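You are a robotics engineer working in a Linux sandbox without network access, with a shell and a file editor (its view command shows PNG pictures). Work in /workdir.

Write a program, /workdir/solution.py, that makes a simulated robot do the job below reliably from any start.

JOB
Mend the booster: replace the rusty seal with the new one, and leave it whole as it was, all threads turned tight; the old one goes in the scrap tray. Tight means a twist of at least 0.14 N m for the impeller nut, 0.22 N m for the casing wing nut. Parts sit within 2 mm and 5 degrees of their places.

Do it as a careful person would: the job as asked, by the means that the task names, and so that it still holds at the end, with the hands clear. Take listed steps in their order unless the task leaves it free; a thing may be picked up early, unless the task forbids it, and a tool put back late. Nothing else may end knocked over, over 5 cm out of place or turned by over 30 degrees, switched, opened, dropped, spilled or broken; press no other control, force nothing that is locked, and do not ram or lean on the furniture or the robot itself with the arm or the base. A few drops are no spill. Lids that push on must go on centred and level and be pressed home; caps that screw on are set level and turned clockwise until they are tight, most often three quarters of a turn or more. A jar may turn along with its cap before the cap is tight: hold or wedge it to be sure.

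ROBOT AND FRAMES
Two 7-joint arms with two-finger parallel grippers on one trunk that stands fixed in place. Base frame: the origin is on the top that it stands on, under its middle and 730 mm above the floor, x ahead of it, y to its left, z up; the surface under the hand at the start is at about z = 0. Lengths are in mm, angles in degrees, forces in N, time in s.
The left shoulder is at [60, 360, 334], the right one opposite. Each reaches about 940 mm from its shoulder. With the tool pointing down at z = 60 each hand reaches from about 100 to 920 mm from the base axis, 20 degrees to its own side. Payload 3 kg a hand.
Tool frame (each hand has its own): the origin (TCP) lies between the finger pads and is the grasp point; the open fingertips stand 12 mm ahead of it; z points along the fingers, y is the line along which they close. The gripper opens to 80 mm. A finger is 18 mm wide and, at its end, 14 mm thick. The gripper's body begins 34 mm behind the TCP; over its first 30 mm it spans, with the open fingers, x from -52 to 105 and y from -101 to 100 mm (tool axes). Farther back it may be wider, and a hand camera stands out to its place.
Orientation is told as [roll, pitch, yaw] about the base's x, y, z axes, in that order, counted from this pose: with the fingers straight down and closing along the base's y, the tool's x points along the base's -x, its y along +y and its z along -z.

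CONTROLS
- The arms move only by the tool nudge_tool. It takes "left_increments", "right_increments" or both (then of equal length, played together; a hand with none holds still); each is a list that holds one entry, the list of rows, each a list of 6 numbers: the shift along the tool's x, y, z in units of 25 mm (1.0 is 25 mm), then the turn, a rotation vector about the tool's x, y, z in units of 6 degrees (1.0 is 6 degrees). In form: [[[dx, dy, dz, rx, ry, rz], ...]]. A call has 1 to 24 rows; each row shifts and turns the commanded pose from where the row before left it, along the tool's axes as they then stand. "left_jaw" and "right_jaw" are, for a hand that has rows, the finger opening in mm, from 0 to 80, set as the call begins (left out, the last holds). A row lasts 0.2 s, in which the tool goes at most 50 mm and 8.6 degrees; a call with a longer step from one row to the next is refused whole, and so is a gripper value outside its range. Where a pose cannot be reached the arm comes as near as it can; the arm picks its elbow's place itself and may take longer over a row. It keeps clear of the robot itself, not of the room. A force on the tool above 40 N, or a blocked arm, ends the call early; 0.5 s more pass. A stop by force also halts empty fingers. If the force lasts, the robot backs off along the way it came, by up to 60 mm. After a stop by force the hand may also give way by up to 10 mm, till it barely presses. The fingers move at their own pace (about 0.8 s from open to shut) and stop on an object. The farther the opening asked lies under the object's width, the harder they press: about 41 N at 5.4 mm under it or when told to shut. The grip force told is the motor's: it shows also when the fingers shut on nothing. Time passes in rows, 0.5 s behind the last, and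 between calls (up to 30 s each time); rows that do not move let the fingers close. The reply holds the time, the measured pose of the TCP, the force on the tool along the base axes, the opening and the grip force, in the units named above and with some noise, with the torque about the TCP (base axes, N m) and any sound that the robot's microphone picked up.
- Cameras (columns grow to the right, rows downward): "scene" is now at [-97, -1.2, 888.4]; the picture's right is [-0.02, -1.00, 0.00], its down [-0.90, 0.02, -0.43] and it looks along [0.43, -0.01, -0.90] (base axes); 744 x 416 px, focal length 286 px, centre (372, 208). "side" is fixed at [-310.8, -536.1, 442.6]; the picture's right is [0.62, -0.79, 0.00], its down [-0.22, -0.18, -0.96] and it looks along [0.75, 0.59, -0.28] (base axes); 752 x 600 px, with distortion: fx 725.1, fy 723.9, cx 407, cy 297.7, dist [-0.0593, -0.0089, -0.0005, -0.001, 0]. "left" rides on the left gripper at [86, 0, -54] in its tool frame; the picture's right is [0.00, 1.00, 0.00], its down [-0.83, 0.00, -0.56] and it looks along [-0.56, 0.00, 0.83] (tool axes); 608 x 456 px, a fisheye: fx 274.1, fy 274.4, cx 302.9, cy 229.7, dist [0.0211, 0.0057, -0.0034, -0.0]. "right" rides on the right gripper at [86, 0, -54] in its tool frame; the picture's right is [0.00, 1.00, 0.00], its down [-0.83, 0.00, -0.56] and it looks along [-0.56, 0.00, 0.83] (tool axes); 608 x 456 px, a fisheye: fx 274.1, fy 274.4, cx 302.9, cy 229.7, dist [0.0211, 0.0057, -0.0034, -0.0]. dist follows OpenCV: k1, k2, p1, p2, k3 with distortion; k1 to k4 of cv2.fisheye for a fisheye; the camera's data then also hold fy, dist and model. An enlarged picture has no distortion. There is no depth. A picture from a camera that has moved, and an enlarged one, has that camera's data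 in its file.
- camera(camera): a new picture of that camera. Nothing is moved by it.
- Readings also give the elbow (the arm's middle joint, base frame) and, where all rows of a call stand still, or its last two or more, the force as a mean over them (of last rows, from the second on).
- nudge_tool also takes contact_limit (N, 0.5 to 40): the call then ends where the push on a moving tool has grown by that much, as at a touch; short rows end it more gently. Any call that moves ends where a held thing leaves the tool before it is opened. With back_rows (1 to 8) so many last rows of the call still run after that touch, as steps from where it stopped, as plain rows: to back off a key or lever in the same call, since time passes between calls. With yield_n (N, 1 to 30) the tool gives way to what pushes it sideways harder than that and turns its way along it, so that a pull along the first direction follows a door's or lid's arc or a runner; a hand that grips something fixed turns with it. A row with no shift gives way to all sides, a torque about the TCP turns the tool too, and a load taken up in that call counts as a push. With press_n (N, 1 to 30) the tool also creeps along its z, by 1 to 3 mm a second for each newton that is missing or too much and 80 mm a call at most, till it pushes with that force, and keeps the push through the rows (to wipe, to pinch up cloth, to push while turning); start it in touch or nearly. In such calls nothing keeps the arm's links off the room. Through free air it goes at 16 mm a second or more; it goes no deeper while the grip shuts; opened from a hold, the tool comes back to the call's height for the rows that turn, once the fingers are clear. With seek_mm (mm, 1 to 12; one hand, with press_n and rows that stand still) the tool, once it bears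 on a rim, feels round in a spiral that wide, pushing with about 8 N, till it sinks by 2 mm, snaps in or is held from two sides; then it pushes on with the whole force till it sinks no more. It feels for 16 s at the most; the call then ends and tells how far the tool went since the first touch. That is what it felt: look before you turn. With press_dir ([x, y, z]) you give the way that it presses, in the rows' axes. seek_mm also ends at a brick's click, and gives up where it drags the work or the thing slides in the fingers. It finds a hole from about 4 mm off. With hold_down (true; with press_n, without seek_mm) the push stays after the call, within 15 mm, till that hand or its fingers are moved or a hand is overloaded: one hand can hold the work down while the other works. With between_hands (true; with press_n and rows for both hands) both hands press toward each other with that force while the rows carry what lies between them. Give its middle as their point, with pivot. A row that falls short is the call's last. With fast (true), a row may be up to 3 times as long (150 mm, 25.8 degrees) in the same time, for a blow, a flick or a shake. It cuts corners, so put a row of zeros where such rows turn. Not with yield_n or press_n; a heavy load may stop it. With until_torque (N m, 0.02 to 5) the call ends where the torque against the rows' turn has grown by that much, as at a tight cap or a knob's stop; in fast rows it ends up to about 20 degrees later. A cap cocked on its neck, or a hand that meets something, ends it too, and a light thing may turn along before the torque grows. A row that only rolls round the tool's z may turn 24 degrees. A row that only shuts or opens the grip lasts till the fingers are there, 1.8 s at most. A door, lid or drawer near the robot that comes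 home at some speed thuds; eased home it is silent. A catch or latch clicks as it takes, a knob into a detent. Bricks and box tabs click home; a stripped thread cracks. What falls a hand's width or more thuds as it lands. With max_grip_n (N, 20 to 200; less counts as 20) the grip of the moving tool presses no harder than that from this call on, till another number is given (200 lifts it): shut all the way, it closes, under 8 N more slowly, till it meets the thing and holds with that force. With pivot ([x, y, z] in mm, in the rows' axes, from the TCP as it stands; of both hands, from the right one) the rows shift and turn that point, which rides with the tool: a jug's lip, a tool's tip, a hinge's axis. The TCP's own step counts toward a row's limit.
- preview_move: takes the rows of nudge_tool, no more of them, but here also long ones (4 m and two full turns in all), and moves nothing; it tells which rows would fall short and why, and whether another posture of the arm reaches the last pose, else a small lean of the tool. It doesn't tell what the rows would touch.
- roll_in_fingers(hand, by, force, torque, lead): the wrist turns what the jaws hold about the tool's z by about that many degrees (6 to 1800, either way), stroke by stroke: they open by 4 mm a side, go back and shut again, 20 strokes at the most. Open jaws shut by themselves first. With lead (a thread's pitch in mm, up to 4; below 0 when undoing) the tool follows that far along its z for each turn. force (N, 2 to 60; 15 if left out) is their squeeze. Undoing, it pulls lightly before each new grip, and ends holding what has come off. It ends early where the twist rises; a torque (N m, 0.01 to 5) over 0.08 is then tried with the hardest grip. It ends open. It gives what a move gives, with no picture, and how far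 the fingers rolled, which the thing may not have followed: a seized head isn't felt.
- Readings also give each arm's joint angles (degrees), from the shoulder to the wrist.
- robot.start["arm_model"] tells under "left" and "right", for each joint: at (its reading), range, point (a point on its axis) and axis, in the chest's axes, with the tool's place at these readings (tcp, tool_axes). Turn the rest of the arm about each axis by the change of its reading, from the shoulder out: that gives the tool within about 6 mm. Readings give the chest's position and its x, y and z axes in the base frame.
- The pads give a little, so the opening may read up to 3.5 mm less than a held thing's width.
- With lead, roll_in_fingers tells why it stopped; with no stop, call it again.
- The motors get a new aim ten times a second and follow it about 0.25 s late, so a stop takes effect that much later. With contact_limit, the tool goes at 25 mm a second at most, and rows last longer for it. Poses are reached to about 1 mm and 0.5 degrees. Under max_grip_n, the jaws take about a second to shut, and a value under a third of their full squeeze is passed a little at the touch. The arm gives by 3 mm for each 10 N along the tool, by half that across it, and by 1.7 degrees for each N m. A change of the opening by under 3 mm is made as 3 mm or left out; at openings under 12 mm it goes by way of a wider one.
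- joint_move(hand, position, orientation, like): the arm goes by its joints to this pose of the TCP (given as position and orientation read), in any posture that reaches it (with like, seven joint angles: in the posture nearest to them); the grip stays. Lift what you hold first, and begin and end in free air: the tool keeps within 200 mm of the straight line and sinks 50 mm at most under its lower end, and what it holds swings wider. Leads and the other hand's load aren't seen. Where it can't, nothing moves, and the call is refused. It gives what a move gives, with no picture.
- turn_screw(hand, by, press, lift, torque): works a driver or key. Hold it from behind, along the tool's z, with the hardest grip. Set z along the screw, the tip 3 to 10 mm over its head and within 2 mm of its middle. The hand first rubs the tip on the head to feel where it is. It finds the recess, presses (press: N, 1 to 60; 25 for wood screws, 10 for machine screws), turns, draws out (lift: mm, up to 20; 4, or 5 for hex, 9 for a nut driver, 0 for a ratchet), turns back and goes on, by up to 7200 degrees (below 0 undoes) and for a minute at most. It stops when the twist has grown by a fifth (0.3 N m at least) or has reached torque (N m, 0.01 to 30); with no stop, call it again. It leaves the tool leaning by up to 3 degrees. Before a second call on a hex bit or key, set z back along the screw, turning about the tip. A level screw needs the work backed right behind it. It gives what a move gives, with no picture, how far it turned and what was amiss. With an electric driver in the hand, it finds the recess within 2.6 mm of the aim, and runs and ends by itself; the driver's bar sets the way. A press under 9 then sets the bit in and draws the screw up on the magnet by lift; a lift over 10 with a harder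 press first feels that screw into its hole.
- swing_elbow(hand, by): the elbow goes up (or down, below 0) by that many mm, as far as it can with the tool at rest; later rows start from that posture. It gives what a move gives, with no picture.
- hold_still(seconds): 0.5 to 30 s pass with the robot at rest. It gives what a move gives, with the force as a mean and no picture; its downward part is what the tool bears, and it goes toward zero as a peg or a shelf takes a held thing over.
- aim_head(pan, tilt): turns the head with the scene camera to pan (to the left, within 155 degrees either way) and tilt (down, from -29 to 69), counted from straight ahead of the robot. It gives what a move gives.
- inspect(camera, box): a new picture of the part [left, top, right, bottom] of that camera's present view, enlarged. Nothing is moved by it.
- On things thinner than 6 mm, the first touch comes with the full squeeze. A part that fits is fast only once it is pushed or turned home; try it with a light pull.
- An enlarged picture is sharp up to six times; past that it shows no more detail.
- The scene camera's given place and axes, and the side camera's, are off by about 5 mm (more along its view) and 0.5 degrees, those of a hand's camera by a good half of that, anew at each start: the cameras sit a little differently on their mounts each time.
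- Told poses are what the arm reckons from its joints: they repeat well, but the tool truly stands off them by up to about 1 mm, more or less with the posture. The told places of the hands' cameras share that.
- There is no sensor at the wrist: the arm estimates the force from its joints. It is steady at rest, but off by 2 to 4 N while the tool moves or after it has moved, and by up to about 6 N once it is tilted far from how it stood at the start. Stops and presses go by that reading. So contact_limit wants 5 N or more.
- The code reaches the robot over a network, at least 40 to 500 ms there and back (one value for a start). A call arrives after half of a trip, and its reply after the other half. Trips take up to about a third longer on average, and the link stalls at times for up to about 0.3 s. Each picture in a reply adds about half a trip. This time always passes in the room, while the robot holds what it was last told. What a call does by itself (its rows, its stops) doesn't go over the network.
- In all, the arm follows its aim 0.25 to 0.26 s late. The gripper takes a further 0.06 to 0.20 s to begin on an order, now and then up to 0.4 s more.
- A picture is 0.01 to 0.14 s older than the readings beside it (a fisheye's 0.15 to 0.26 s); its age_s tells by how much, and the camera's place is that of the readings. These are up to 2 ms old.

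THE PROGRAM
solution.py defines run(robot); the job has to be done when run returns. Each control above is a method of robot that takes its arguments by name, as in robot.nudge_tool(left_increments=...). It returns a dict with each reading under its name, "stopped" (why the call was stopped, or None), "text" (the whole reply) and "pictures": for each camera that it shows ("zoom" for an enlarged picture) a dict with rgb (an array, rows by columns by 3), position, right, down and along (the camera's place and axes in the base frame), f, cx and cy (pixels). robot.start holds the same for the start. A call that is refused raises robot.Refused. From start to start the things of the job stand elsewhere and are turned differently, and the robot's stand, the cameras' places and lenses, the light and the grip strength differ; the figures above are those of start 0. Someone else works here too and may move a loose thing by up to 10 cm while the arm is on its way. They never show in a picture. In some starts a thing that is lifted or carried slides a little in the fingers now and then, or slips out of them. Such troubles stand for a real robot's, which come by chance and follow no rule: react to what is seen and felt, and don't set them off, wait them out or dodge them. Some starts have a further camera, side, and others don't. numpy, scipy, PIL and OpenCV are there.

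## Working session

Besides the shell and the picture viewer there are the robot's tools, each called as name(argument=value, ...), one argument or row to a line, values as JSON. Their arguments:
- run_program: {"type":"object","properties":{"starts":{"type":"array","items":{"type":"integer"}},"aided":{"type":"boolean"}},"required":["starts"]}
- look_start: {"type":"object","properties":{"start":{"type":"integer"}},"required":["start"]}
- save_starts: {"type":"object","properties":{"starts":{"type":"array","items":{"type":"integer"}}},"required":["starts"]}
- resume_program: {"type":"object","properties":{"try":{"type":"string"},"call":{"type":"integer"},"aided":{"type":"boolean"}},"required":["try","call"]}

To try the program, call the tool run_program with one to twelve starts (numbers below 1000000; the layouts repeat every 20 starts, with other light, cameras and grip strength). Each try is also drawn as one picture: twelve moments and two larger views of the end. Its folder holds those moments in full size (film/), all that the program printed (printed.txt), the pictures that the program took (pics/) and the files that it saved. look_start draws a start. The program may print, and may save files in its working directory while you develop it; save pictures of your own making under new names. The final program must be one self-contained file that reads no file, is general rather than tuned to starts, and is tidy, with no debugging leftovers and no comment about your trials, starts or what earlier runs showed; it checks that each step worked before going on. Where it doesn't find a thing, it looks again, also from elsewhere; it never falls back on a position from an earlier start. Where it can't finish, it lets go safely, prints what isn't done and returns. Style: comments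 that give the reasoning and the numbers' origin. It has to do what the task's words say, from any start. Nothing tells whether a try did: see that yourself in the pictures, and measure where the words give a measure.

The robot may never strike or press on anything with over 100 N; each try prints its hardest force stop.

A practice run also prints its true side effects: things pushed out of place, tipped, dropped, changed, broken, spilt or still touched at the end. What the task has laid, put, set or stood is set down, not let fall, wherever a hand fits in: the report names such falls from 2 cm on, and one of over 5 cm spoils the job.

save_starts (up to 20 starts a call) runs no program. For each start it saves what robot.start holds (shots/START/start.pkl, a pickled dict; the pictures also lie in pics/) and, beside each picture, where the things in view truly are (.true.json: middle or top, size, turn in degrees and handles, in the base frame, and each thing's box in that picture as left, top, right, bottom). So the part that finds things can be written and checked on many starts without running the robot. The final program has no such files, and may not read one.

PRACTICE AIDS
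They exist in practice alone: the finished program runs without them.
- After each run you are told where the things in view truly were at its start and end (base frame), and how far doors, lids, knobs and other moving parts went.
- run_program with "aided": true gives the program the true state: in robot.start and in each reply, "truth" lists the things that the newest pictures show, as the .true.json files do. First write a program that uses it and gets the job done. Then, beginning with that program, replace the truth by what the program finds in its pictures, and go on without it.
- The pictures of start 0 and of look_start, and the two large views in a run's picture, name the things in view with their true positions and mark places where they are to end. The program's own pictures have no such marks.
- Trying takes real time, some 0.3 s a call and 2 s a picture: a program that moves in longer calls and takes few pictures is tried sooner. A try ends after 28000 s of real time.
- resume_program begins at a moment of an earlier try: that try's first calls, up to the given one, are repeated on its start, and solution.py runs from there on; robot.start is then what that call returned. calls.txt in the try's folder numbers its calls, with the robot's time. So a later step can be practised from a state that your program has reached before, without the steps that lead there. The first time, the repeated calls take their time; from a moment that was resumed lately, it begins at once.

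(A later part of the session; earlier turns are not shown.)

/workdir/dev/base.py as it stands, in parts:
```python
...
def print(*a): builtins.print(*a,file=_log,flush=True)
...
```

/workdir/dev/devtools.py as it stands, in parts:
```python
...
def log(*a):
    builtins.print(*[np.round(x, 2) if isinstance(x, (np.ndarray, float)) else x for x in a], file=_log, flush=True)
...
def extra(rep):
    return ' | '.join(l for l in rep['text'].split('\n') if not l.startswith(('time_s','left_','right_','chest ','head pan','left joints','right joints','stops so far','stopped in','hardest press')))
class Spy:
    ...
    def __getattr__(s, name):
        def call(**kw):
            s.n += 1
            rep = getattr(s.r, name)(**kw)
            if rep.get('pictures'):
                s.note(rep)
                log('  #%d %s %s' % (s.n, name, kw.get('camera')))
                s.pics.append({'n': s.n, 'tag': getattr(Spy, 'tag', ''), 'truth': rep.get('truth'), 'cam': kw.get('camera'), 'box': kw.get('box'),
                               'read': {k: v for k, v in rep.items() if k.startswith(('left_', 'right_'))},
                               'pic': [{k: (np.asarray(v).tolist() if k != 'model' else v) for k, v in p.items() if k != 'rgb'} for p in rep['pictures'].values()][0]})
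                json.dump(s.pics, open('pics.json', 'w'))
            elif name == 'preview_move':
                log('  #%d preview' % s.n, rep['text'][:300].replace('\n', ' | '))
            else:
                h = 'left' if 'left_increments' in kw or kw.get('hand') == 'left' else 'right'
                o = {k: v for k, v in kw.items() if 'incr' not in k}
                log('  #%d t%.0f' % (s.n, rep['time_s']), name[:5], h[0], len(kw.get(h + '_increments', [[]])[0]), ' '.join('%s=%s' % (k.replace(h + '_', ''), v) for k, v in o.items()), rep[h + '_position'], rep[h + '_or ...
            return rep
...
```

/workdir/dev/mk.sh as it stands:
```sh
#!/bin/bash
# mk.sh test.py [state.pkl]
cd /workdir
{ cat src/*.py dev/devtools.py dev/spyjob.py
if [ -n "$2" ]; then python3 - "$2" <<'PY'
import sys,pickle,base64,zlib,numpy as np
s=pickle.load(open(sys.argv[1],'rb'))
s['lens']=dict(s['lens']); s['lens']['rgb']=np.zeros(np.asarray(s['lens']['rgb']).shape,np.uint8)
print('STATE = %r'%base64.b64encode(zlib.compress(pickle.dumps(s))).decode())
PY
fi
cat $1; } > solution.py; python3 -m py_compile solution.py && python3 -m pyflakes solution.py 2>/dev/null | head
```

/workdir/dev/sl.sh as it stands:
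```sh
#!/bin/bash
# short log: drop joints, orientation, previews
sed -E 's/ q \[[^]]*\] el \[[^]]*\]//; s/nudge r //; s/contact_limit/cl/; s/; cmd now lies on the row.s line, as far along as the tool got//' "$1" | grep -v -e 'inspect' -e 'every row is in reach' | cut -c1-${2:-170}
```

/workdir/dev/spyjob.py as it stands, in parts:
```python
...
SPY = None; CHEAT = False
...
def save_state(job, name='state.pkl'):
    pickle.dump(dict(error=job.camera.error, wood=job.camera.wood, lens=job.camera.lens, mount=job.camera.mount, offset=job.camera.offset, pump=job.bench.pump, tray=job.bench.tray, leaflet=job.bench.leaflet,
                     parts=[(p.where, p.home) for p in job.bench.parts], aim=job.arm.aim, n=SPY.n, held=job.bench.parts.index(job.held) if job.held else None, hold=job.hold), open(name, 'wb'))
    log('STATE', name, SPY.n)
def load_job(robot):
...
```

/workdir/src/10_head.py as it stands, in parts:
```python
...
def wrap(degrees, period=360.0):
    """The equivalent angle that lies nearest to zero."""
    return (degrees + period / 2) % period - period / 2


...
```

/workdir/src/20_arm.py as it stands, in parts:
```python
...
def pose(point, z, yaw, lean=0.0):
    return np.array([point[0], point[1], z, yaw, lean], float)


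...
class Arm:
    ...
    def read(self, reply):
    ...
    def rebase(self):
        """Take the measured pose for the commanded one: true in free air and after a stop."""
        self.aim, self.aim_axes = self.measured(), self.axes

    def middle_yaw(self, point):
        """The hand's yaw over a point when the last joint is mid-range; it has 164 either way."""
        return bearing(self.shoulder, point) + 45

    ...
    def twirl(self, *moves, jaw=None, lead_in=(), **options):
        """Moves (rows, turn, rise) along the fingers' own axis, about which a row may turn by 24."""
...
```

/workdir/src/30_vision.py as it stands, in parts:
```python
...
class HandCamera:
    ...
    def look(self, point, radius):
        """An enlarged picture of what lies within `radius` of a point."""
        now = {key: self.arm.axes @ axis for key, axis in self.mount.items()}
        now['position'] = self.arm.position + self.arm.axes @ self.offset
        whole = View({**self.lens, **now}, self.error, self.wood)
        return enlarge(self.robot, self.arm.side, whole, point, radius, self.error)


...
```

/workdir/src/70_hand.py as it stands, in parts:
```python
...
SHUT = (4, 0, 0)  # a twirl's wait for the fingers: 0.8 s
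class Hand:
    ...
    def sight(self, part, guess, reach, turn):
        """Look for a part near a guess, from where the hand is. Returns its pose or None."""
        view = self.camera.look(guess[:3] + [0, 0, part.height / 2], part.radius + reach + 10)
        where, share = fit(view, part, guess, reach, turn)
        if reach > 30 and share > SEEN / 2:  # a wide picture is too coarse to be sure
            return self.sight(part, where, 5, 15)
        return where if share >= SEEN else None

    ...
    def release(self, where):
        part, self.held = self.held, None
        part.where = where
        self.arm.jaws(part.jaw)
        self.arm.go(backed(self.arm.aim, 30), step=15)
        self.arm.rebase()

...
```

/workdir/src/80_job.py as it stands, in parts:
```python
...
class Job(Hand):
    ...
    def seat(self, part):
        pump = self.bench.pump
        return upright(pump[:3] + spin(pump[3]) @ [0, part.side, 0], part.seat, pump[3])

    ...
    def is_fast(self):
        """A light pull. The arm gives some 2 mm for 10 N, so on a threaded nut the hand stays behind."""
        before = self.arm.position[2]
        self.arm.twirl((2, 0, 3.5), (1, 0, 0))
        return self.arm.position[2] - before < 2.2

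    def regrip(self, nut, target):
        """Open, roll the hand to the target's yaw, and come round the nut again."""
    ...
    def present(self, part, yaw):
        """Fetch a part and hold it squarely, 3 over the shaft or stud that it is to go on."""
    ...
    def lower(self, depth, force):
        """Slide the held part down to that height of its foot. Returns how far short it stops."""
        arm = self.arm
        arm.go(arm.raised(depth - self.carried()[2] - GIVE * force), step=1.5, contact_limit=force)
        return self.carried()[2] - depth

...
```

```bash
cd /workdir && tail -3 runs/018_start0/calls.txt; head -3 runs/018_start0/calls.txt; dev/sl.sh runs/019_start0/log.txt | sed -E 's/F \[[-0-9.]*, [-0-9.]*, /Fz [/; s/\[305[^ ]* [^ ]* /[/; s/\[[-0-9.]*, [-0-9.]*, ([-0-9.]*)\]/yaw \1/'
```

```text
400 877.8 s nudge_tool
401 879.2 s nudge_tool
402 879.6 s inspect
1 2.1 s nudge_tool
2 4.4 s nudge_tool
3 5.8 s aim_head
  #1 t884 15 jaw=30.0 [145.0] yaw 141.3 Fz [1.4] Mz -0.02 op 30.3  
  #2 t887 12 jaw=0.0 [144.4] yaw -38.6 Fz [1.9] Mz 0.0 op 18.0  
  #3 t891 15 jaw=30.0 yaw 141.4 [0.3, -0.1, 141.4] Fz [0.6] Mz -0.16 op 29.9  
  #4 t895 12 jaw=0.0 [140.8] yaw -38.9 Fz [1.1] Mz 0.02 op 18.4  
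  #5 t899 15 jaw=30.0 [140.0] yaw 141.2 Fz [1.2] Mz -0.05 op 30.3  
  #6 t903 12 jaw=0.0 [139.5] yaw -38.8 Fz [2.4] Mz 0.03 op 18.4  
  #7 t907 15 jaw=30.0 yaw 139.3 [0.3, -0.2, 141.1] Fz [1.8] Mz 0.05 op 30.3  
  #8 t910 12 jaw=0.0 [138.3] yaw -38.8 Fz [3.6] Mz 0.04 op 18.4  
  #9 t914 15 jaw=30.0 [137.5] yaw 141.3 Fz [3.0] Mz 0.03 op 30.3  
  #10 t918 12 jaw=0.0 [136.9] yaw -38.8 Fz [2.2] Mz -0.04 op 18.4  
  #11 t922 15 jaw=30.0 [137.3] yaw 141.6 Fz [1.5] Mz -0.03 op 30.3  
  #12 t926 12 jaw=0.0 [136.6] yaw -38.7 Fz [1.5] Mz 0.02 op 18.4  
  #13 t930 15 jaw=30.0 [136.6] yaw 141.3 Fz [1.5] Mz 0.04 op 30.3  
  #14 t934 12 jaw=0.0 [136.0] yaw -38.8 Fz [1.6] Mz -0.04 op 18.4  
  #15 t938 15 jaw=30.0 [135.9] yaw 141.4 Fz [0.6] Mz 0.01 op 30.3  
  #16 t941 12 jaw=0.0 yaw 135.2 [0.2, 0.1, -38.6] Fz [1.8] Mz -0.09 op 18.4  
  #17 t945 15 jaw=30.0 [135.3] yaw 141.5 Fz [1.4] Mz -0.05 op 30.3  
  #18 t949 12 jaw=0.0 [134.6] yaw -39.0 Fz [2.7] Mz -0.1 op 18.4  
  #19 t953 15 jaw=30.0 [134.6] yaw 141.2 Fz [1.5] Mz -0.04 op 30.3  
  #20 t957 12 jaw=0.0 [134.1] yaw -38.7 Fz [2.7] Mz -0.06 op 18.4  
STATE state.pkl 21
  #22 t962 15 jaw=30.0 [134.3] yaw 141.4 Fz [1.1] Mz -0.06 op 30.3  
  #23 t963 4 jaw=0.0 [134.4] yaw 141.4 Fz [1.3] Mz -0.05 op 18.4  
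  #24 t965 4  [134.3] yaw 129.5 Fz [1.7] Mz 0.06 op 18.4  
  #25 t967 4  [134.3] yaw 117.3 Fz [1.4] Mz -0.06 op 18.4  
  #26 t968 4  [134.2] yaw 105.5 Fz [1.3] Mz -0.01 op 18.4  
  #27 t970 4  [134.2] yaw 93.3 Fz [0.6] Mz -0.07 op 18.4  
  #28 t972 4  [134.1] yaw 81.2 Fz [2.1] Mz -0.09 op 18.4  
  #29 t974 4  [134.1] yaw 69.6 Fz [1.4] Mz 0.16 op 18.4  
  #30 t975 4  [134.1] yaw 57.8 Fz [2.0] Mz 0.17 op 18.4  
  #31 t977 4  [134.1] yaw 45.9 Fz [3.0] Mz 0.21 op 19.6  
  #32 t978 4  [134.1] yaw 33.7 Fz [2.4] Mz 0.06 op 20.6  
  #33 t980 5  yaw 134.1 [0.1, 0.2, 43.6] Fz [1.4] Mz 0.08 op 19.7  
  #34 t982 1 jaw=30.0 yaw 134.0 [0.1, 0.2, 43.4] Fz [1.4] Mz -0.09 op 29.8  
  #35 t983 3  [164.1] yaw 43.4 Fz [0.3] Mz -0.12 op 29.8  
```

```bash
cd /workdir
python3 - <<'EOF'
import json,glob
for f in sorted(glob.glob('/workdir/runs/01[46]*/pics.json')):
    print(f[14:26],[m['read']['right_gripper_force'] for m in json.load(open(f)) if m.get('kind')=='held'])
EOF
cat > dev/t13.py <<'EOF'
def run(robot):
    job = load_job(robot); A = job.arm; P = job.bench.parts
    job.held = None; P[3].where = job.seat(P[3]); A.aim[3] = 43; A.rebase()
    try:
        part = P[2]
        job.present(part, 0)
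        log('SHORT', job.lower(part.seat, 8))
        job.release(job.seat(part))
        job.sight(part, job.seat(part), 2, 5)
        nut = P[1]; seat = job.seat(nut); mid = A.middle_yaw(seat)
        job.present(nut, mid + 140)
        log('SHORT', job.lower(130, 6))
        save_state(job)
        A.twirl((13, -230, -230 / 360), (2, 0, 0))
        z = A.position[2]
        log('fast', job.is_fast())
        for k in range(16):
            job.regrip(nut, pose(seat, max(z, 141), mid + 90))
            if not A.twirl(SHUT, (8 if k < 9 else 18, -180, -0.45), jaw=0, until_torque=0.15): break
            z -= 0.45
        A.twirl((3, 0, 0))
        job.camera.look(seat[:3] + [0, 0, 10], 30)
        for k in range(14):
            A.twirl((2, -4, 0), (2, 0, 0))
            if abs(A.twist) > 1.5 or A.stop: break
        job.camera.look(seat[:3] + [0, 0, 10], 30)
        job.release(seat)
        job.camera.look(seat[:3] + [0, 0, 10], 30)
    except Trouble as t:
        print('TROUBLE', t); log('TROUBLE', t)
EOF
dev/mk.sh dev/t13.py runs/019_start0/state.pkl; tail -1 runs/019_start0/calls.txt
```

```text
437 983.6 s inspectTraceback (most recent call last):
  File "<stdin>", line 3, in <module>
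KeyError: 'right_gripper_force'
```

resume_program(
  try="019_start0",
  call=437,
  aided=true,
)

```text
start 0: the program ran to its end; ended at 1103 s after 63 calls; force stops 0; side effects: none; picture: runs/020_start0/film.png
truly, at the start (base frame, mm): new seal middle [329.0, 146.0, 8.0], turned -34.0 degrees; blue booster casing middle [294.0, 40.0, 116.0], turned -90.0 degrees; casing wing nut middle [305.0, 98.0, 137.0], turned -90.0 degrees; casing wing nut middle [305.0, -18.0, 137.0], turned -90.0 degrees; scrap tray top [281.0, -105.0, 4.0], turned 35.0 degrees; booster pump leaflet middle [537.0, 45.0, 133.0], turned -99.0 degrees
truly, at the end (base frame, mm): new seal middle [305.0, 40.0, 90.0], turned -140.0 degrees; closed pump impeller middle [305.0, 40.0, 113.0], turned -95.0 degrees; blue booster casing middle [294.0, 40.0, 116.0], turned -90.0 degrees; impeller nut middle [305.0, 40.0, 125.0], turned 84.0 degrees; casing wing nut middle [419.0, -255.0, 10.0], turned -124.0 degrees; casing wing nut middle [305.0, -18.0, 142.0], turned 106.0 degrees; rusty seal middle [280.0, -102.0, 12.0], turned -90.0 degrees; scrap tray top [281.0, -105.0, 4.0], turned 35.0 degrees; scrap tray middle [281.0, -105.0, 13.0], turned 35.0 degrees; booster pump leaflet middle [537.0, 45.0, 133.0], turned -99.0 degrees
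```

```bash
cd /workdir && dev/sl.sh runs/020_start0/log.txt 230 | sed -E 's/F \[[-0-9.]*, [-0-9.]*, /Fz [/; s/\] \[[-0-9.]*, [-0-9.]*, ([-0-9.]*)\]/] yaw \1/'
```

```text
  #2 t986 2  [305.3, 39.3, 215.5] yaw 43.3 Fz [0.6] Mz -0.16 op 29.8  
  #3 t990 18  [525.6, -301.1, 215.3] yaw 119.8 Fz [2.5] Mz -0.05 op 29.8  
FIT fit15 casing [ 525.42 -300.52    0.     59.78    0.      0.  ] share 0.77 guess [-0.4  0.   0.   0.1  0.   0. ] true [ 524.65 -300.21    0.     60.      0.      0.  ]
  #6 t995 swing r 0 hand=right by=200 [525.5, -300.6, 215.1] yaw 119.8 Fz [2.4] Mz -0.1 op 29.8  right hand out of reach, approached as far as the arm can: row 1
  #7 t998 joint r 0 hand=right position=[525.7030944279343, -300.87115640022677, 215.18] orientation=[0.0, 0.0, 119.99999999999999] like=[6.799999999999997, -11.0, 0, 141.1, 0, 43.2, -101.5] yaw 215.5 [-0.2, 0.1, 119.
  #8 t1001 13 jaw=54.0 [524.6, -300.3, 111.3] yaw 59.9 Fz [2.1] Mz -0.03 op 53.7  
FIT fit4 casing [ 525.37 -300.68    0.     59.86    0.      0.  ] share 0.83 guess [-0.  -0.2  0.   0.1  0.   0. ] true [ 524.65 -300.21    0.     60.      0.      0.  ]
  #10 t1004 4  [525.5, -300.3, 87.1] yaw 59.9 Fz [4.0] Mz -0.03 op 53.7  
  #11 t1006 9 cl=8 [525.3, -300.4, 62.0] yaw 59.8 Fz [3.4] Mz 0.01 op 53.7  
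  #12 t1008 1 jaw=0.0 [525.2, -300.3, 62.2] yaw 59.8 Fz [3.1] Mz -0.02 op 37.7  
  #13 t1010 4  [525.4, -300.4, 214.3] yaw 59.8 Fz [-2.0] Mz -0.17 op 37.7  
  #14 t1014 13  [304.9, 40.4, 208.6] yaw 0.2 Fz [-0.1] Mz 0.1 op 37.7  
FIT held casing [304.5   39.87 146.16   0.94   0.     0.43] share 0.64 guess [-0.2 -0.5 -0.2  0.7  0.   0.4] true [304.3  39.  145.    0.    1.    0. ]
SLIDE 0.82
  #16 t1016 2  [305.8, 39.9, 200.5] yaw 0.2 Fz [-0.9] Mz -0.01 op 37.7  
  #17 t1021 24 cl=8 [305.6, 39.8, 164.3] yaw 0.2 Fz [-0.9] Mz -0.05 op 37.7  
  #18 t1025 16 cl=8 [305.7, 40.3, 144.1] yaw 0.2 Fz [-1.6] Mz 0.01 op 37.7  16: TOUCH 
SHORT -0.1
  #19 t1027 1 jaw=54.0 [305.7, 40.4, 144.2] yaw 0.2 Fz [1.2] Mz 0.0 op 53.7  
  #20 t1028 2  [305.3, 40.2, 174.3] yaw 0.2 Fz [0.8] Mz -0.13 op 53.7  
FIT fit2 casing [305.2   40.52  82.     0.39   0.     0.  ] share 0.63 guess [-0.   0.3  0.   0.4  0.   0. ] true [305.3  40.   82.    0.    0.    0. ]
  #23 t1030 2  [305.1, 39.6, 215.1] yaw 0.2 Fz [-0.4] Mz -0.1 op 53.7  
  #24 t1034 13  [359.2, -195.1, 215.6] yaw 90.0 Fz [1.2] Mz -0.15 op 53.7  
FIT fit15 right wing nut [ 359.81 -194.87    0.     38.02    0.      0.  ] share 0.78 guess [-0.   0.3  0.  -1.9  0.   0. ] true [ 360. -195.    0. -141.    0.    0.]
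  #27 t1038 12 jaw=28.0 [359.0, -195.1, 64.4] yaw 37.8 Fz [2.7] Mz 0.03 op 27.9  
FIT fit4 right wing nut [ 360.04 -194.89    0.     38.79    0.      0.  ] share 0.81 guess [ 0.2 -0.   0.   0.8  0.   0. ] true [ 360. -195.    0. -141.    0.    0.]
  #29 t1041 4  [359.8, -195.5, 34.6] yaw 38.3 Fz [2.9] Mz -0.07 op 27.9  
  #30 t1042 2  [360.5, -194.9, 34.7] yaw 38.3 Fz [2.6] Mz -0.08 op 27.9  
  #31 t1043 2  [360.6, -194.9, 34.7] yaw 38.3 Fz [2.5] Mz -0.08 op 27.9  
  #32 t1046 7 cl=8 [360.6, -195.1, 13.9] yaw 38.3 Fz [3.2] Mz -0.07 op 27.9  
  #33 t1047 1 jaw=0.0 [360.6, -195.2, 14.0] yaw 38.3 Fz [3.1] Mz -0.09 op 15.0  
  #34 t1049 6  [359.7, -194.7, 214.9] yaw 38.3 Fz [0.3] Mz -0.12 op 14.8  
  #35 t1054 24  [312.3, -37.2, 214.5] yaw -143.2 Fz [1.1] Mz -0.01 op 14.8  
  #36 t1057 6  [305.3, -16.9, 159.3] yaw -121.0 Fz [2.2] Mz 0.04 op 14.8  
FIT held right wing nut [304.97 -18.02 144.71 239.76  -1.63   0.97] share 0.78 guess [-0.5 -1.3 -0.6  0.3 -1.6  1. ] true [305. -17. 145.  60.   0.   0.]
SLIDE 0.45
  #38 t1059 2  [305.3, -18.2, 152.1] yaw -121.0 Fz [2.6] Mz 0.06 op 14.8  
  #39 t1060 7 cl=6 [305.1, -17.8, 147.6] yaw -121.0 Fz [3.6] Mz 0.07 op 14.8  5: TOUCH 
SHORT 3.6
STATE state.pkl 39
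  #40 t1064 15  [305.5, -17.6, 147.0] yaw 9.0 Fz [-0.4] Mz 0.08 op 14.8  
  #41 t1066 3  [305.5, -17.6, 147.0] yaw 9.0 Fz [-8.8] Mz 0.08 op 14.8  
fast True
  #42 t1070 15 jaw=28.0 [305.6, -17.7, 147.8] yaw -170.9 Fz [2.8] Mz 0.01 op 27.9  
  #43 t1073 12 until_torque=0.15 jaw=0.0 [305.5, -17.6, 147.8] yaw 161.2 Fz [3.5] Mz -0.16 op 14.6  7: the torque grew by the amount asked; cmd is now the measured one 
  #44 t1074 3  [305.5, -17.6, 147.8] yaw 161.0 Fz [3.5] Mz -0.15 op 14.6  
  #46 t1077 4  [305.4, -17.7, 147.8] yaw 156.9 Fz [3.2] Mz -0.14 op 14.6  
  #47 t1078 4  [305.4, -17.7, 147.8] yaw 152.9 Fz [3.5] Mz -0.09 op 14.6  
  #48 t1080 4  [305.4, -17.7, 147.8] yaw 148.8 Fz [3.5] Mz 0.02 op 14.6  
  #49 t1082 4  [305.4, -17.7, 147.8] yaw 145.1 Fz [2.7] Mz 0.03 op 14.6  
  #50 t1083 4  [305.4, -17.7, 147.8] yaw 141.0 Fz [2.8] Mz 0.06 op 14.6  
  #51 t1085 4  [305.4, -17.7, 147.8] yaw 137.1 Fz [3.3] Mz 0.04 op 14.6  
  #52 t1087 4  [305.4, -17.7, 147.8] yaw 132.9 Fz [3.4] Mz 0.1 op 14.6  
  #53 t1088 4  [305.4, -17.7, 147.8] yaw 128.8 Fz [3.1] Mz 0.0 op 14.5  
  #54 t1090 4  [305.4, -17.7, 147.7] yaw 125.1 Fz [2.4] Mz 0.03 op 14.5  
  #55 t1092 4  [305.4, -17.7, 147.7] yaw 121.0 Fz [2.7] Mz 0.06 op 14.5  
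  #56 t1094 4  [305.4, -17.7, 147.7] yaw 116.9 Fz [3.0] Mz 0.01 op 14.5  
  #57 t1095 4  [305.4, -17.7, 147.7] yaw 112.9 Fz [2.0] Mz 0.0 op 14.5  
  #58 t1097 4  [305.4, -17.7, 147.7] yaw 109.0 Fz [2.6] Mz -0.01 op 14.5  
  #59 t1099 4  [305.4, -17.7, 147.7] yaw 104.9 Fz [3.0] Mz -0.02 op 14.5  
  #61 t1101 1 jaw=28.0 [305.4, -17.7, 147.7] yaw 104.9 Fz [2.9] Mz -0.02 op 27.5  
  #62 t1102 3  [305.2, -17.6, 178.5] yaw 104.9 Fz [0.1] Mz -0.22 op 27.5  
```

```bash
cd /workdir
python3 - <<'EOF'
import json,glob
for f in sorted(glob.glob('/workdir/runs/01[46]*/pics.json')):
    ms=[m['read'] for m in json.load(open(f)) if m.get('kind')=='held']
    print(f[14:26],[v for r in ms for k,v in r.items() if k.startswith('right') and 'grip' in k], list(ms[0])[:16] if f.endswith('4_start0/pics.json') else '')
EOF
cat > dev/t13.py <<'EOF'
def run(robot):
    job = load_job(robot); A = job.arm; P = job.bench.parts
    A.aim[3] = 105; A.rebase()
    nut = P[1]; seat = job.seat(nut); mid = A.middle_yaw(seat)
    z = 146.8; base = 105
    try:
        for k in range(18):
            job.regrip(nut, pose(seat, max(z, 141), base + 180 if k == 0 and base + 180 < mid + 150 else base if base > mid else base + 180))
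            if not A.twirl(SHUT, (8 if k < 9 else 18, -180, -0.45), jaw=0, until_torque=0.3): break
            z -= 0.45
        save_state(job)
        A.twirl((3, 0, 0))
        job.camera.look(seat[:3] + [0, 0, 10], 30)
        for k in range(14):
            A.twirl((2, -3, 0), (2, 0, 0))
            if abs(A.twist) > 1.5 or A.stop: break
        job.camera.look(seat[:3] + [0, 0, 10], 30)
        job.release(seat)
        job.camera.look(seat[:3] + [0, 0, 10], 30)
    except Trouble as t:
        print('TROUBLE', t); log('TROUBLE', t)
EOF
dev/mk.sh dev/t13.py runs/020_start0/state.pkl; tail -1 runs/020_start0/calls.txt
```

```text
014_start0/p [] []
014_start13/ [] 
014_start15/ [] 
014_start4/p [] 
014_start9/p [] 
016_start0/p [] 
016_start13/ [] 
016_start15/ [] 
016_start4/p [] 
016_start9/p [] 
500 1102.4 s inspect
```

resume_program(
  try="020_start0",
  call=496,
  aided=true,
)

```text
start 0: the program ran to its end; ended at 1170 s after 30 calls; force stops 0; side effects: none; picture: runs/021_start0/film.png
truly, at the start (base frame, mm): new seal middle [329.0, 146.0, 8.0], turned -34.0 degrees; blue booster casing middle [294.0, 40.0, 116.0], turned -90.0 degrees; casing wing nut middle [305.0, 98.0, 137.0], turned -90.0 degrees; casing wing nut middle [305.0, -18.0, 137.0], turned -90.0 degrees; scrap tray top [281.0, -105.0, 4.0], turned 35.0 degrees; booster pump leaflet middle [537.0, 45.0, 133.0], turned -99.0 degrees
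truly, at the end (base frame, mm): new seal middle [305.0, 40.0, 90.0], turned -140.0 degrees; closed pump impeller middle [305.0, 40.0, 113.0], turned -95.0 degrees; blue booster casing middle [294.0, 40.0, 116.0], turned -90.0 degrees; impeller nut middle [305.0, 40.0, 125.0], turned 84.0 degrees; casing wing nut middle [419.0, -255.0, 10.0], turned -124.0 degrees; casing wing nut middle [305.0, -18.0, 140.0], turned -9.0 degrees; rusty seal middle [280.0, -102.0, 12.0], turned -90.0 degrees; scrap tray top [281.0, -105.0, 4.0], turned 35.0 degrees; scrap tray middle [281.0, -105.0, 13.0], turned 35.0 degrees; booster pump leaflet middle [537.0, 45.0, 133.0], turned -99.0 degrees
```

```bash
cd /workdir && dev/sl.sh runs/021_start0/log.txt 230 | sed -E 's/F \[[-0-9.]*, [-0-9.]*, /Fz [/; s/\] \[[-0-9.]*, [-0-9.]*, ([-0-9.]*)\]/] yaw \1/'
```

```text
  #1 t1101 8 jaw=28.0 [305.5, -17.8, 147.0] yaw 104.9 Fz [3.7] Mz -0.09 op 27.5  
  #2 t1108 12 until_torque=0.3 jaw=0.0 [305.2, -17.7, 146.4] yaw -75.0 Fz [3.1] Mz -0.08 op 14.6  
  #3 t1112 15 jaw=28.0 [304.9, -18.1, 145.5] yaw 104.9 Fz [3.9] Mz -0.04 op 27.7  
  #4 t1116 12 until_torque=0.3 jaw=0.0 [305.1, -17.4, 145.2] yaw -75.2 Fz [1.8] Mz 0.01 op 15.0  
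  #5 t1120 15 jaw=28.0 [305.6, -17.9, 145.6] yaw 105.0 Fz [3.3] Mz 0.08 op 28.1  
  #6 t1124 12 until_torque=0.3 jaw=0.0 [305.2, -17.4, 145.3] yaw -75.1 Fz [4.4] Mz -0.04 op 14.6  
  #7 t1128 15 jaw=28.0 [305.2, -17.6, 145.3] yaw 105.0 Fz [3.8] Mz 0.1 op 27.7  
  #8 t1133 12 until_torque=0.3 jaw=0.0 [305.3, -17.7, 144.9] yaw -75.3 Fz [4.4] Mz -0.1 op 14.6  
  #9 t1137 15 jaw=28.0 [305.2, -17.9, 144.1] yaw 105.0 Fz [3.3] Mz -0.11 op 27.7  
  #10 t1140 12 until_torque=0.3 jaw=0.0 [305.2, -17.7, 144.1] yaw 30.2 Fz [3.5] Mz 0.16 op 14.6  8: the torque grew by the amount asked; cmd is now the measured one 
STATE state.pkl 10
  #11 t1141 3  [305.2, -17.7, 144.1] yaw 30.2 Fz [3.4] Mz 0.17 op 14.6  
  #13 t1144 4  [305.2, -17.7, 144.1] yaw 27.2 Fz [2.9] Mz 0.08 op 14.6  
  #14 t1145 4  [305.2, -17.7, 144.1] yaw 24.1 Fz [3.0] Mz 0.03 op 14.6  
  #15 t1147 4  [305.2, -17.7, 144.1] yaw 21.0 Fz [3.0] Mz 0.03 op 14.6  
  #16 t1149 4  [305.2, -17.7, 144.1] yaw 18.0 Fz [2.2] Mz 0.07 op 14.6  
  #17 t1150 4  [305.2, -17.7, 144.1] yaw 15.1 Fz [1.9] Mz -0.01 op 14.6  
  #18 t1152 4  [305.2, -17.7, 144.1] yaw 12.0 Fz [2.3] Mz 0.03 op 14.6  
  #19 t1154 4  [305.2, -17.7, 144.1] yaw 9.0 Fz [2.4] Mz 0.02 op 14.6  
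  #20 t1156 4  [305.2, -17.7, 144.1] yaw 6.0 Fz [2.1] Mz 0.06 op 14.6  
  #21 t1157 4  [305.2, -17.7, 144.1] yaw 2.9 Fz [2.1] Mz 0.04 op 14.6  
  #22 t1159 4  [305.2, -17.7, 144.1] yaw 0.3 Fz [2.8] Mz 0.13 op 14.6  
  #23 t1160 4  [305.2, -17.7, 144.1] yaw -2.8 Fz [3.5] Mz 0.11 op 14.6  
  #24 t1162 4  [305.2, -17.7, 144.1] yaw -6.0 Fz [2.7] Mz 0.11 op 14.6  
  #25 t1164 4  [305.2, -17.6, 144.1] yaw -8.8 Fz [2.2] Mz 0.16 op 14.6  
  #26 t1166 4  [305.2, -17.6, 144.1] yaw -11.9 Fz [2.1] Mz 0.15 op 14.6  
  #28 t1168 1 jaw=28.0 [305.2, -17.6, 144.0] yaw -11.9 Fz [2.3] Mz 0.14 op 27.7  
  #29 t1169 2  [305.0, -17.9, 174.3] yaw -11.9 Fz [-0.6] Mz -0.17 op 27.7  
```

```bash
cd /workdir
python3 - <<'EOF'
import pickle
s=pickle.load(open('/workdir/shots/0/start.pkl','rb'));print(list(s))
EOF
cat > dev/t13.py <<'EOF'
def run(robot):
    job = load_job(robot); A = job.arm; P = job.bench.parts
    A.aim[3] = -12; A.rebase()
    nut = P[1]; seat = job.seat(nut); mid = A.middle_yaw(seat)
    z = 144.1
    try:
        for k in range(5):
            job.regrip(nut, pose(seat, max(z, 141), 168))
            A.twirl(SHUT, (8, -180, -0.5), jaw=0)
            z -= 0.5
        save_state(job)
        for k in range(4):
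            job.regrip(nut, pose(seat, max(z, 141), 168))
            A.twirl(SHUT, jaw=0)
            turned = 0
            while turned < 180:
                step = 20 if abs(A.twist) < 0.22 else 4
                A.twirl((2, -step, -step / 360), (1, 0, 0)); turned += step
                if abs(A.twist) > 1.5 or A.opening > 19 or A.stop: break
            else:
                z -= 0.5
                continue
            break
        job.camera.look(seat[:3] + [0, 0, 10], 30)
        job.release(seat)
        job.camera.look(seat[:3] + [0, 0, 10], 30)
    except Trouble as t:
        print('TROUBLE', t); log('TROUBLE', t)
EOF
dev/mk.sh dev/t13.py runs/021_start0/state.pkl; tail -1 runs/021_start0/calls.txt
```

```text
['stopped', 'text', 'time_s', 'left_position', 'left_orientation', 'left_ft_force', 'left_moment', 'left_opening', 'left_gripper_force', 'left_joint angles', 'left_elbow', 'right_position', 'right_orientation', 'right_ft_force', 'right_moment', 'right_opening', 'right_gripper_force', 'right_joint angles', 'right_elbow', 'chest position', 'chest axes', 'head pan, tilt', 'pictures', 'arm_model']
526 1169.3 s inspect
```

resume_program(
  try="021_start0",
  call=523,
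  aided=true,
)

```text
start 0: the program ran to its end; ended at 1297 s after 66 calls; force stops 0; side effects: none; picture: runs/022_start0/film.png
truly, at the start (base frame, mm): new seal middle [329.0, 146.0, 8.0], turned -34.0 degrees; blue booster casing middle [294.0, 40.0, 116.0], turned -90.0 degrees; casing wing nut middle [305.0, 98.0, 137.0], turned -90.0 degrees; casing wing nut middle [305.0, -18.0, 137.0], turned -90.0 degrees; scrap tray top [281.0, -105.0, 4.0], turned 35.0 degrees; booster pump leaflet middle [537.0, 45.0, 133.0], turned -99.0 degrees
truly, at the end (base frame, mm): blue booster casing middle [294.0, 39.0, 117.0], turned -90.0 degrees; impeller nut middle [305.0, 40.0, 125.0], turned 84.0 degrees; casing wing nut middle [419.0, -255.0, 10.0], turned -124.0 degrees; casing wing nut middle [305.0, -18.0, 136.0], turned -170.0 degrees; rusty seal middle [280.0, -102.0, 12.0], turned -90.0 degrees; scrap tray top [281.0, -105.0, 4.0], turned 35.0 degrees; scrap tray middle [281.0, -105.0, 13.0], turned 35.0 degrees; booster pump leaflet middle [537.0, 45.0, 133.0], turned -99.0 degrees
```

```bash
cd /workdir && dev/sl.sh runs/022_start0/log.txt 230 | sed -E 's/F \[[-0-9.]*, [-0-9.]*, /Fz [/; s/\[[-0-9.]*, [-0-9.]*, ([-0-9.]*)\] \[[-0-9.]*, [-0-9.]*, ([-0-9.]*)\]/z \1 yaw \2/'
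```

```text
  #1 t1170 15 jaw=28.0 z 143.6 yaw 167.8 Fz [3.0] Mz 0.0 op 27.7  
  #2 t1174 12 jaw=0.0 z 143.5 yaw -12.0 Fz [2.6] Mz 0.03 op 15.0  
  #3 t1178 15 jaw=28.0 z 143.7 yaw 168.0 Fz [2.8] Mz -0.04 op 27.9  
  #4 t1181 12 jaw=0.0 z 143.3 yaw -12.4 Fz [6.8] Mz -0.13 op 14.6  
  #5 t1186 15 jaw=28.0 z 142.0 yaw 168.0 Fz [3.4] Mz 0.03 op 27.7  
  #6 t1190 12 jaw=0.0 z 141.9 yaw -12.5 Fz [3.6] Mz -0.01 op 15.0  
  #7 t1194 15 jaw=28.0 z 141.8 yaw 167.9 Fz [2.6] Mz 0.02 op 27.9  
  #8 t1197 12 jaw=0.0 z 141.5 yaw -12.2 Fz [4.5] Mz -0.09 op 15.0  
  #9 t1201 15 jaw=28.0 z 142.3 yaw 167.8 Fz [3.9] Mz 0.07 op 27.9  
  #10 t1205 12 jaw=0.0 z 142.1 yaw -12.4 Fz [6.2] Mz 0.05 op 14.6  
STATE state.pkl 10
  #11 t1209 15 jaw=28.0 z 141.1 yaw 167.7 Fz [2.7] Mz 0.07 op 27.7  
  #12 t1211 4 jaw=0.0 z 141.2 yaw 167.7 Fz [2.9] Mz 0.07 op 15.0  
  #13 t1213 3  z 141.1 yaw 147.7 Fz [3.7] Mz 0.07 op 15.0  
  #14 t1214 3  z 141.1 yaw 127.6 Fz [2.8] Mz 0.05 op 15.0  
  #15 t1216 3  z 141.0 yaw 107.7 Fz [3.4] Mz -0.08 op 15.0  
  #16 t1217 3  z 141.0 yaw 87.7 Fz [2.9] Mz -0.06 op 15.0  
  #17 t1218 3  z 140.9 yaw 67.7 Fz [3.5] Mz 0.02 op 15.0  
  #18 t1220 3  z 140.9 yaw 47.8 Fz [4.3] Mz 0.05 op 15.0  
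  #19 t1222 3  z 140.9 yaw 27.9 Fz [3.2] Mz -0.02 op 15.0  
  #20 t1224 3  z 141.1 yaw 7.8 Fz [2.4] Mz 0.12 op 14.8  
  #21 t1225 3  z 141.2 yaw -11.9 Fz [1.9] Mz -0.11 op 14.5  
  #22 t1229 15 jaw=28.0 z 143.1 yaw 167.8 Fz [3.5] Mz 0.01 op 28.4  
  #23 t1231 4 jaw=0.0 z 143.4 yaw 167.8 Fz [3.9] Mz 0.02 op 14.3  
  #24 t1233 3  z 143.3 yaw 148.0 Fz [6.2] Mz 0.14 op 14.6  
  #25 t1234 3  z 143.3 yaw 128.2 Fz [5.9] Mz 0.19 op 14.6  
  #26 t1236 3  z 143.3 yaw 108.5 Fz [6.8] Mz 0.27 op 14.6  
  #27 t1237 3  z 143.3 yaw 104.5 Fz [6.7] Mz 0.3 op 14.6  
  #28 t1239 3  z 143.3 yaw 100.3 Fz [5.9] Mz 0.28 op 14.8  
  #29 t1241 3  z 143.3 yaw 96.3 Fz [5.2] Mz 0.25 op 14.8  
  #30 t1242 3  z 143.3 yaw 92.5 Fz [5.9] Mz 0.43 op 14.8  
  #31 t1244 3  z 143.2 yaw 88.7 Fz [5.1] Mz 0.37 op 14.8  
  #32 t1245 3  z 143.2 yaw 84.5 Fz [5.8] Mz 0.35 op 14.8  
  #33 t1247 3  z 143.2 yaw 80.7 Fz [6.2] Mz 0.47 op 15.0  
  #34 t1248 3  z 143.2 yaw 76.8 Fz [4.0] Mz 0.5 op 15.0  
  #35 t1250 3  z 143.2 yaw 72.8 Fz [6.7] Mz 0.39 op 15.0  
  #36 t1251 3  z 143.2 yaw 68.9 Fz [6.6] Mz 0.45 op 15.0  
  #37 t1253 3  z 143.2 yaw 64.9 Fz [3.8] Mz 0.53 op 15.0  
  #38 t1254 3  z 142.9 yaw 60.7 Fz [5.0] Mz 0.48 op 15.0  
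  #39 t1256 3  z 142.9 yaw 56.8 Fz [5.3] Mz 0.46 op 15.0  
  #40 t1257 3  z 142.9 yaw 52.7 Fz [5.1] Mz 0.59 op 15.0  
  #41 t1259 3  z 142.9 yaw 49.0 Fz [6.1] Mz 0.54 op 15.0  
  #42 t1260 3  z 142.9 yaw 45.0 Fz [5.7] Mz 0.59 op 15.0  
  #43 t1262 3  z 142.9 yaw 40.9 Fz [5.6] Mz 0.6 op 15.0  
  #44 t1263 3  z 142.9 yaw 37.0 Fz [6.8] Mz 0.56 op 15.0  
  #45 t1265 3  z 142.9 yaw 33.1 Fz [6.5] Mz 0.54 op 15.0  
  #46 t1266 3  z 142.8 yaw 28.7 Fz [6.1] Mz 0.49 op 15.1  
  #47 t1268 3  z 142.8 yaw 25.1 Fz [6.9] Mz 0.51 op 15.0  
  #48 t1269 3  z 142.8 yaw 20.9 Fz [7.3] Mz 0.53 op 15.0  
  #49 t1271 3  z 142.8 yaw 17.0 Fz [6.1] Mz 0.55 op 15.0  
  #50 t1272 3  z 142.8 yaw 13.0 Fz [5.2] Mz 0.55 op 15.1  
  #51 t1274 3  z 142.8 yaw 9.0 Fz [6.0] Mz 0.59 op 15.1  
  #52 t1275 3  z 142.7 yaw 5.1 Fz [5.9] Mz 0.71 op 15.1  
  #53 t1277 3  z 142.7 yaw 1.3 Fz [6.7] Mz 0.6 op 15.1  
  #54 t1278 3  z 142.7 yaw -2.7 Fz [7.3] Mz 0.68 op 15.1  
  #55 t1280 3  z 142.7 yaw -6.8 Fz [7.0] Mz 0.79 op 15.1  
  #56 t1281 3  z 142.7 yaw -10.7 Fz [5.6] Mz 0.73 op 15.1  
  #57 t1286 15 jaw=28.0 z 140.1 yaw 167.7 Fz [3.2] Mz 0.01 op 28.1  
  #58 t1288 4 jaw=0.0 z 140.3 yaw 168.5 Fz [2.8] Mz 0.39 op 15.3  
  #59 t1289 3  z 140.3 yaw 165.0 Fz [3.5] Mz 0.63 op 15.3  
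  #60 t1291 3  z 140.3 yaw 161.2 Fz [3.6] Mz 0.69 op 15.3  
  #61 t1292 3  z 140.3 yaw 157.4 Fz [5.1] Mz 0.75 op 15.3  
  #62 t1294 3  z 140.3 yaw 154.9 Fz [4.5] Mz 1.64 op 15.6  
  #64 t1296 1 jaw=28.0 z 140.3 yaw 151.9 Fz [3.6] Mz 0.06 op 27.5  
  #65 t1297 2  z 170.9 yaw 151.9 Fz [-0.6] Mz -0.13 op 27.5  
```

```bash
cd /workdir
sed -i "s/'op', rep\[h + '_opening'\], /'op', rep[h + '_opening'], 'g', rep[h + '_gripper_force'], /" dev/devtools.py
grep -h "impeller nut" runs/016_start*/log.txt | grep fit2 | cut -c1-160; grep -c -i crack runs/022_start0/log.txt
cat > dev/t13.py <<'EOF'
def run(robot):
    job = load_job(robot); A = job.arm; P = job.bench.parts
    nut = P[3]; seat = job.seat(nut)
    A.aim[3] = -38.8; A.rebase()
    def truth():
        job.camera.look(seat[:3] + [0, 0, 10], 30); t = SPY.truth['impeller nut'][0]
        log('NUT', t['yaw'], t['foot_top_z']); return t['yaw']
    y0 = truth(); h0 = A.aim[3]
    def square(z=133.6):
        y = truth(); job.regrip(nut, pose(seat, z, 120 + wrap(h0 + y - y0 - 120, 60)))
    job.regrip(nut, pose(seat, 134, 141.2))
    A.twirl(SHUT, (3, -55, -0.2), (1, 0, 0), jaw=0)
    for k in range(10):
        A.twirl((2, -4, 0), (1, 0, 0))
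        if A.opening > 19.6: break
    log('slow again'); square(); A.twirl(SHUT, (10, -20, 0), (1, 0, 0), jaw=0)
    log('deep'); square(132.2); A.twirl(SHUT, (10, -20, 0), (1, 0, 0), jaw=0)
    log('fast'); square(); A.twirl(SHUT, (1, -23, 0), (1, 0, 0), jaw=0)
    log('faster'); square(); A.twirl(SHUT, (3, -60, 0), (1, 0, 0), jaw=0)
    log('roll'); square()
    r = SPY.roll_in_fingers(hand='right', by=60, force=60, torque=0.3, lead=1.25); A.read(r); A.rebase(); log(extra(r))
    truth()
EOF
dev/mk.sh dev/t13.py runs/019_start0/state.pkl
```

```text
FIT fit2 impeller nut [305.17  40.17 119.    -0.12   0.     0.  ] share 0.99 guess [-0.  -0.   0.  -0.1  0.   0. ] true [305.  40. 119.   0.   0.   0.]
FIT fit2 impeller nut [305.23  39.85 119.    -0.12   0.     0.  ] share 1.00 guess [-0.3 -0.2  0.  -0.1  0.   0. ] true [305.  40. 119.   0.   0.   0.]
FIT fit2 impeller nut [304.08  39.46 119.    -0.37   0.     0.  ] share 0.99 guess [-0.1  0.1  0.  -0.2  0.   0. ] true [305.  40. 119.   0.   0.   0.]
FIT fit2 impeller nut [254.97  40.26 119.     0.03   0.     0.  ] share 0.99 guess [ 0.   0.   0.  -0.1  0.   0. ] true [255.  40. 119.   0.   0.   0.]
0
```

resume_program(
  try="019_start0",
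  call=422,
  aided=true,
)

```text
start 0: the program ran to its end; ended at 1023 s after 29 calls; force stops 0; side effects: none; picture: runs/023_start0/film.png
truly, at the start (base frame, mm): new seal middle [329.0, 146.0, 8.0], turned -34.0 degrees; blue booster casing middle [294.0, 40.0, 116.0], turned -90.0 degrees; casing wing nut middle [305.0, 98.0, 137.0], turned -90.0 degrees; casing wing nut middle [305.0, -18.0, 137.0], turned -90.0 degrees; scrap tray top [281.0, -105.0, 4.0], turned 35.0 degrees; booster pump leaflet middle [537.0, 45.0, 133.0], turned -99.0 degrees
truly, at the end (base frame, mm): new seal middle [305.0, 40.0, 90.0], turned -143.0 degrees; closed pump impeller middle [305.0, 40.0, 113.0], turned -109.0 degrees; blue booster casing middle [519.0, -310.0, 34.0], turned -30.0 degrees; impeller nut middle [305.0, 40.0, 125.0], turned 74.0 degrees; casing wing nut middle [419.0, -255.0, 10.0], turned -124.0 degrees; casing wing nut middle [360.0, -195.0, 10.0], turned -141.0 degrees; rusty seal middle [280.0, -102.0, 12.0], turned -90.0 degrees; scrap tray top [281.0, -105.0, 4.0], turned 35.0 degrees; scrap tray middle [281.0, -105.0, 13.0], turned 35.0 degrees; booster pump leaflet middle [537.0, 45.0, 133.0], turned -99.0 degrees
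```

```bash
cd /workdir && dev/sl.sh runs/023_start0/log.txt 400 | sed -E 's/F \[[-0-9.]*, [-0-9.]*, /Fz [/; s/\[[-0-9.]*, [-0-9.]*, ([-0-9.]*)\] \[[-0-9.]*, [-0-9.]*, ([-0-9.]*)\]/z \1 yaw \2/'
```

```text
NUT 171.0 [119.0, 132.0]
  #2 t962 15 jaw=30.0 z 134.1 yaw 140.8 Fz [1.1] Mz 0.05 op 30.3 g 0.1  
  #3 t965 8 jaw=0.0 z 134.0 yaw 86.2 Fz [2.4] Mz -0.03 op 18.4 g 41.2  
  #4 t966 3  z 134.0 yaw 82.1 Fz [2.1] Mz -0.1 op 18.4 g 40.9  
  #5 t968 3  z 134.0 yaw 78.3 Fz [1.4] Mz -0.12 op 18.4 g 40.8  
  #6 t969 3  z 134.0 yaw 74.2 Fz [1.7] Mz -0.18 op 18.4 g 41.4  
  #7 t970 3  z 134.0 yaw 70.6 Fz [1.7] Mz -0.01 op 18.4 g 41.3  
  #8 t972 3  z 134.0 yaw 66.5 Fz [1.5] Mz 0.21 op 18.4 g 41.2  
  #9 t973 3  z 134.0 yaw 62.6 Fz [1.4] Mz 0.29 op 18.4 g 41.0  
  #10 t975 3  z 134.0 yaw 58.7 Fz [1.2] Mz 0.39 op 18.4 g 41.2  
  #11 t976 3  z 134.0 yaw 54.7 Fz [2.4] Mz 0.47 op 18.5 g 41.0  
  #12 t978 3  z 134.2 yaw 50.7 Fz [1.2] Mz 0.37 op 18.9 g 41.0  
  #13 t980 3  z 134.2 yaw 46.7 Fz [0.8] Mz 0.21 op 19.0 g 41.1  
slow again
NUT 83.0 [119.0, 132.0]
  #15 t983 10 jaw=30.0 z 134.0 yaw 113.4 Fz [0.5] Mz 0.03 op 30.1 g 0.1  
  #16 t987 15 jaw=0.0 z 133.9 yaw 93.8 Fz [1.8] Mz 0.19 op 20.2 g 41.2  
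deep
NUT 79.0 [119.0, 132.0]
  #18 t990 8 jaw=30.0 z 132.1 yaw 109.4 Fz [2.0] Mz -0.07 op 30.3 g 0.1  
  #19 t995 15 jaw=0.0 z 132.6 yaw 90.1 Fz [4.2] Mz 0.24 op 20.2 g 41.0  
fast
NUT 76.0 [119.0, 132.0]
  #21 t998 8 jaw=30.0 z 133.0 yaw 106.4 Fz [1.1] Mz -0.06 op 30.3 g 0.3  
  #22 t1000 6 jaw=0.0 z 132.9 yaw 83.9 Fz [1.7] Mz 0.14 op 20.7 g 41.4  
faster
NUT 75.0 [119.0, 132.0]
  #24 t1003 8 jaw=30.0 z 133.9 yaw 105.3 Fz [1.6] Mz -0.03 op 29.8 g 0.1  
  #25 t1006 8 jaw=0.0 z 133.8 yaw 45.0 Fz [1.2] Mz -0.23 op 18.4 g 41.0  
roll
NUT 75.0 [119.0, 132.0]
  #27 t1010 10 jaw=30.0 z 133.4 yaw 105.2 Fz [1.4] Mz -0.04 op 30.4 g 0.1  
  #28 t1022 roll_ r 0 hand=right by=60 force=60 torque=0.3 lead=1.25 z 133.2 yaw 103.6 Fz [1.4] Mz 0.0 op 29.4 g 0.1 he wrist rose to the torque asked for fingers rolled: 1.0 | strokes: 2 | stopped: the twist at the wrist rose to the torque asked for
fingers rolled: 1.0 | strokes: 2 | stopped: the twist at the wrist rose to the torque asked for
NUT 74.0 [119.0, 132.0]
```

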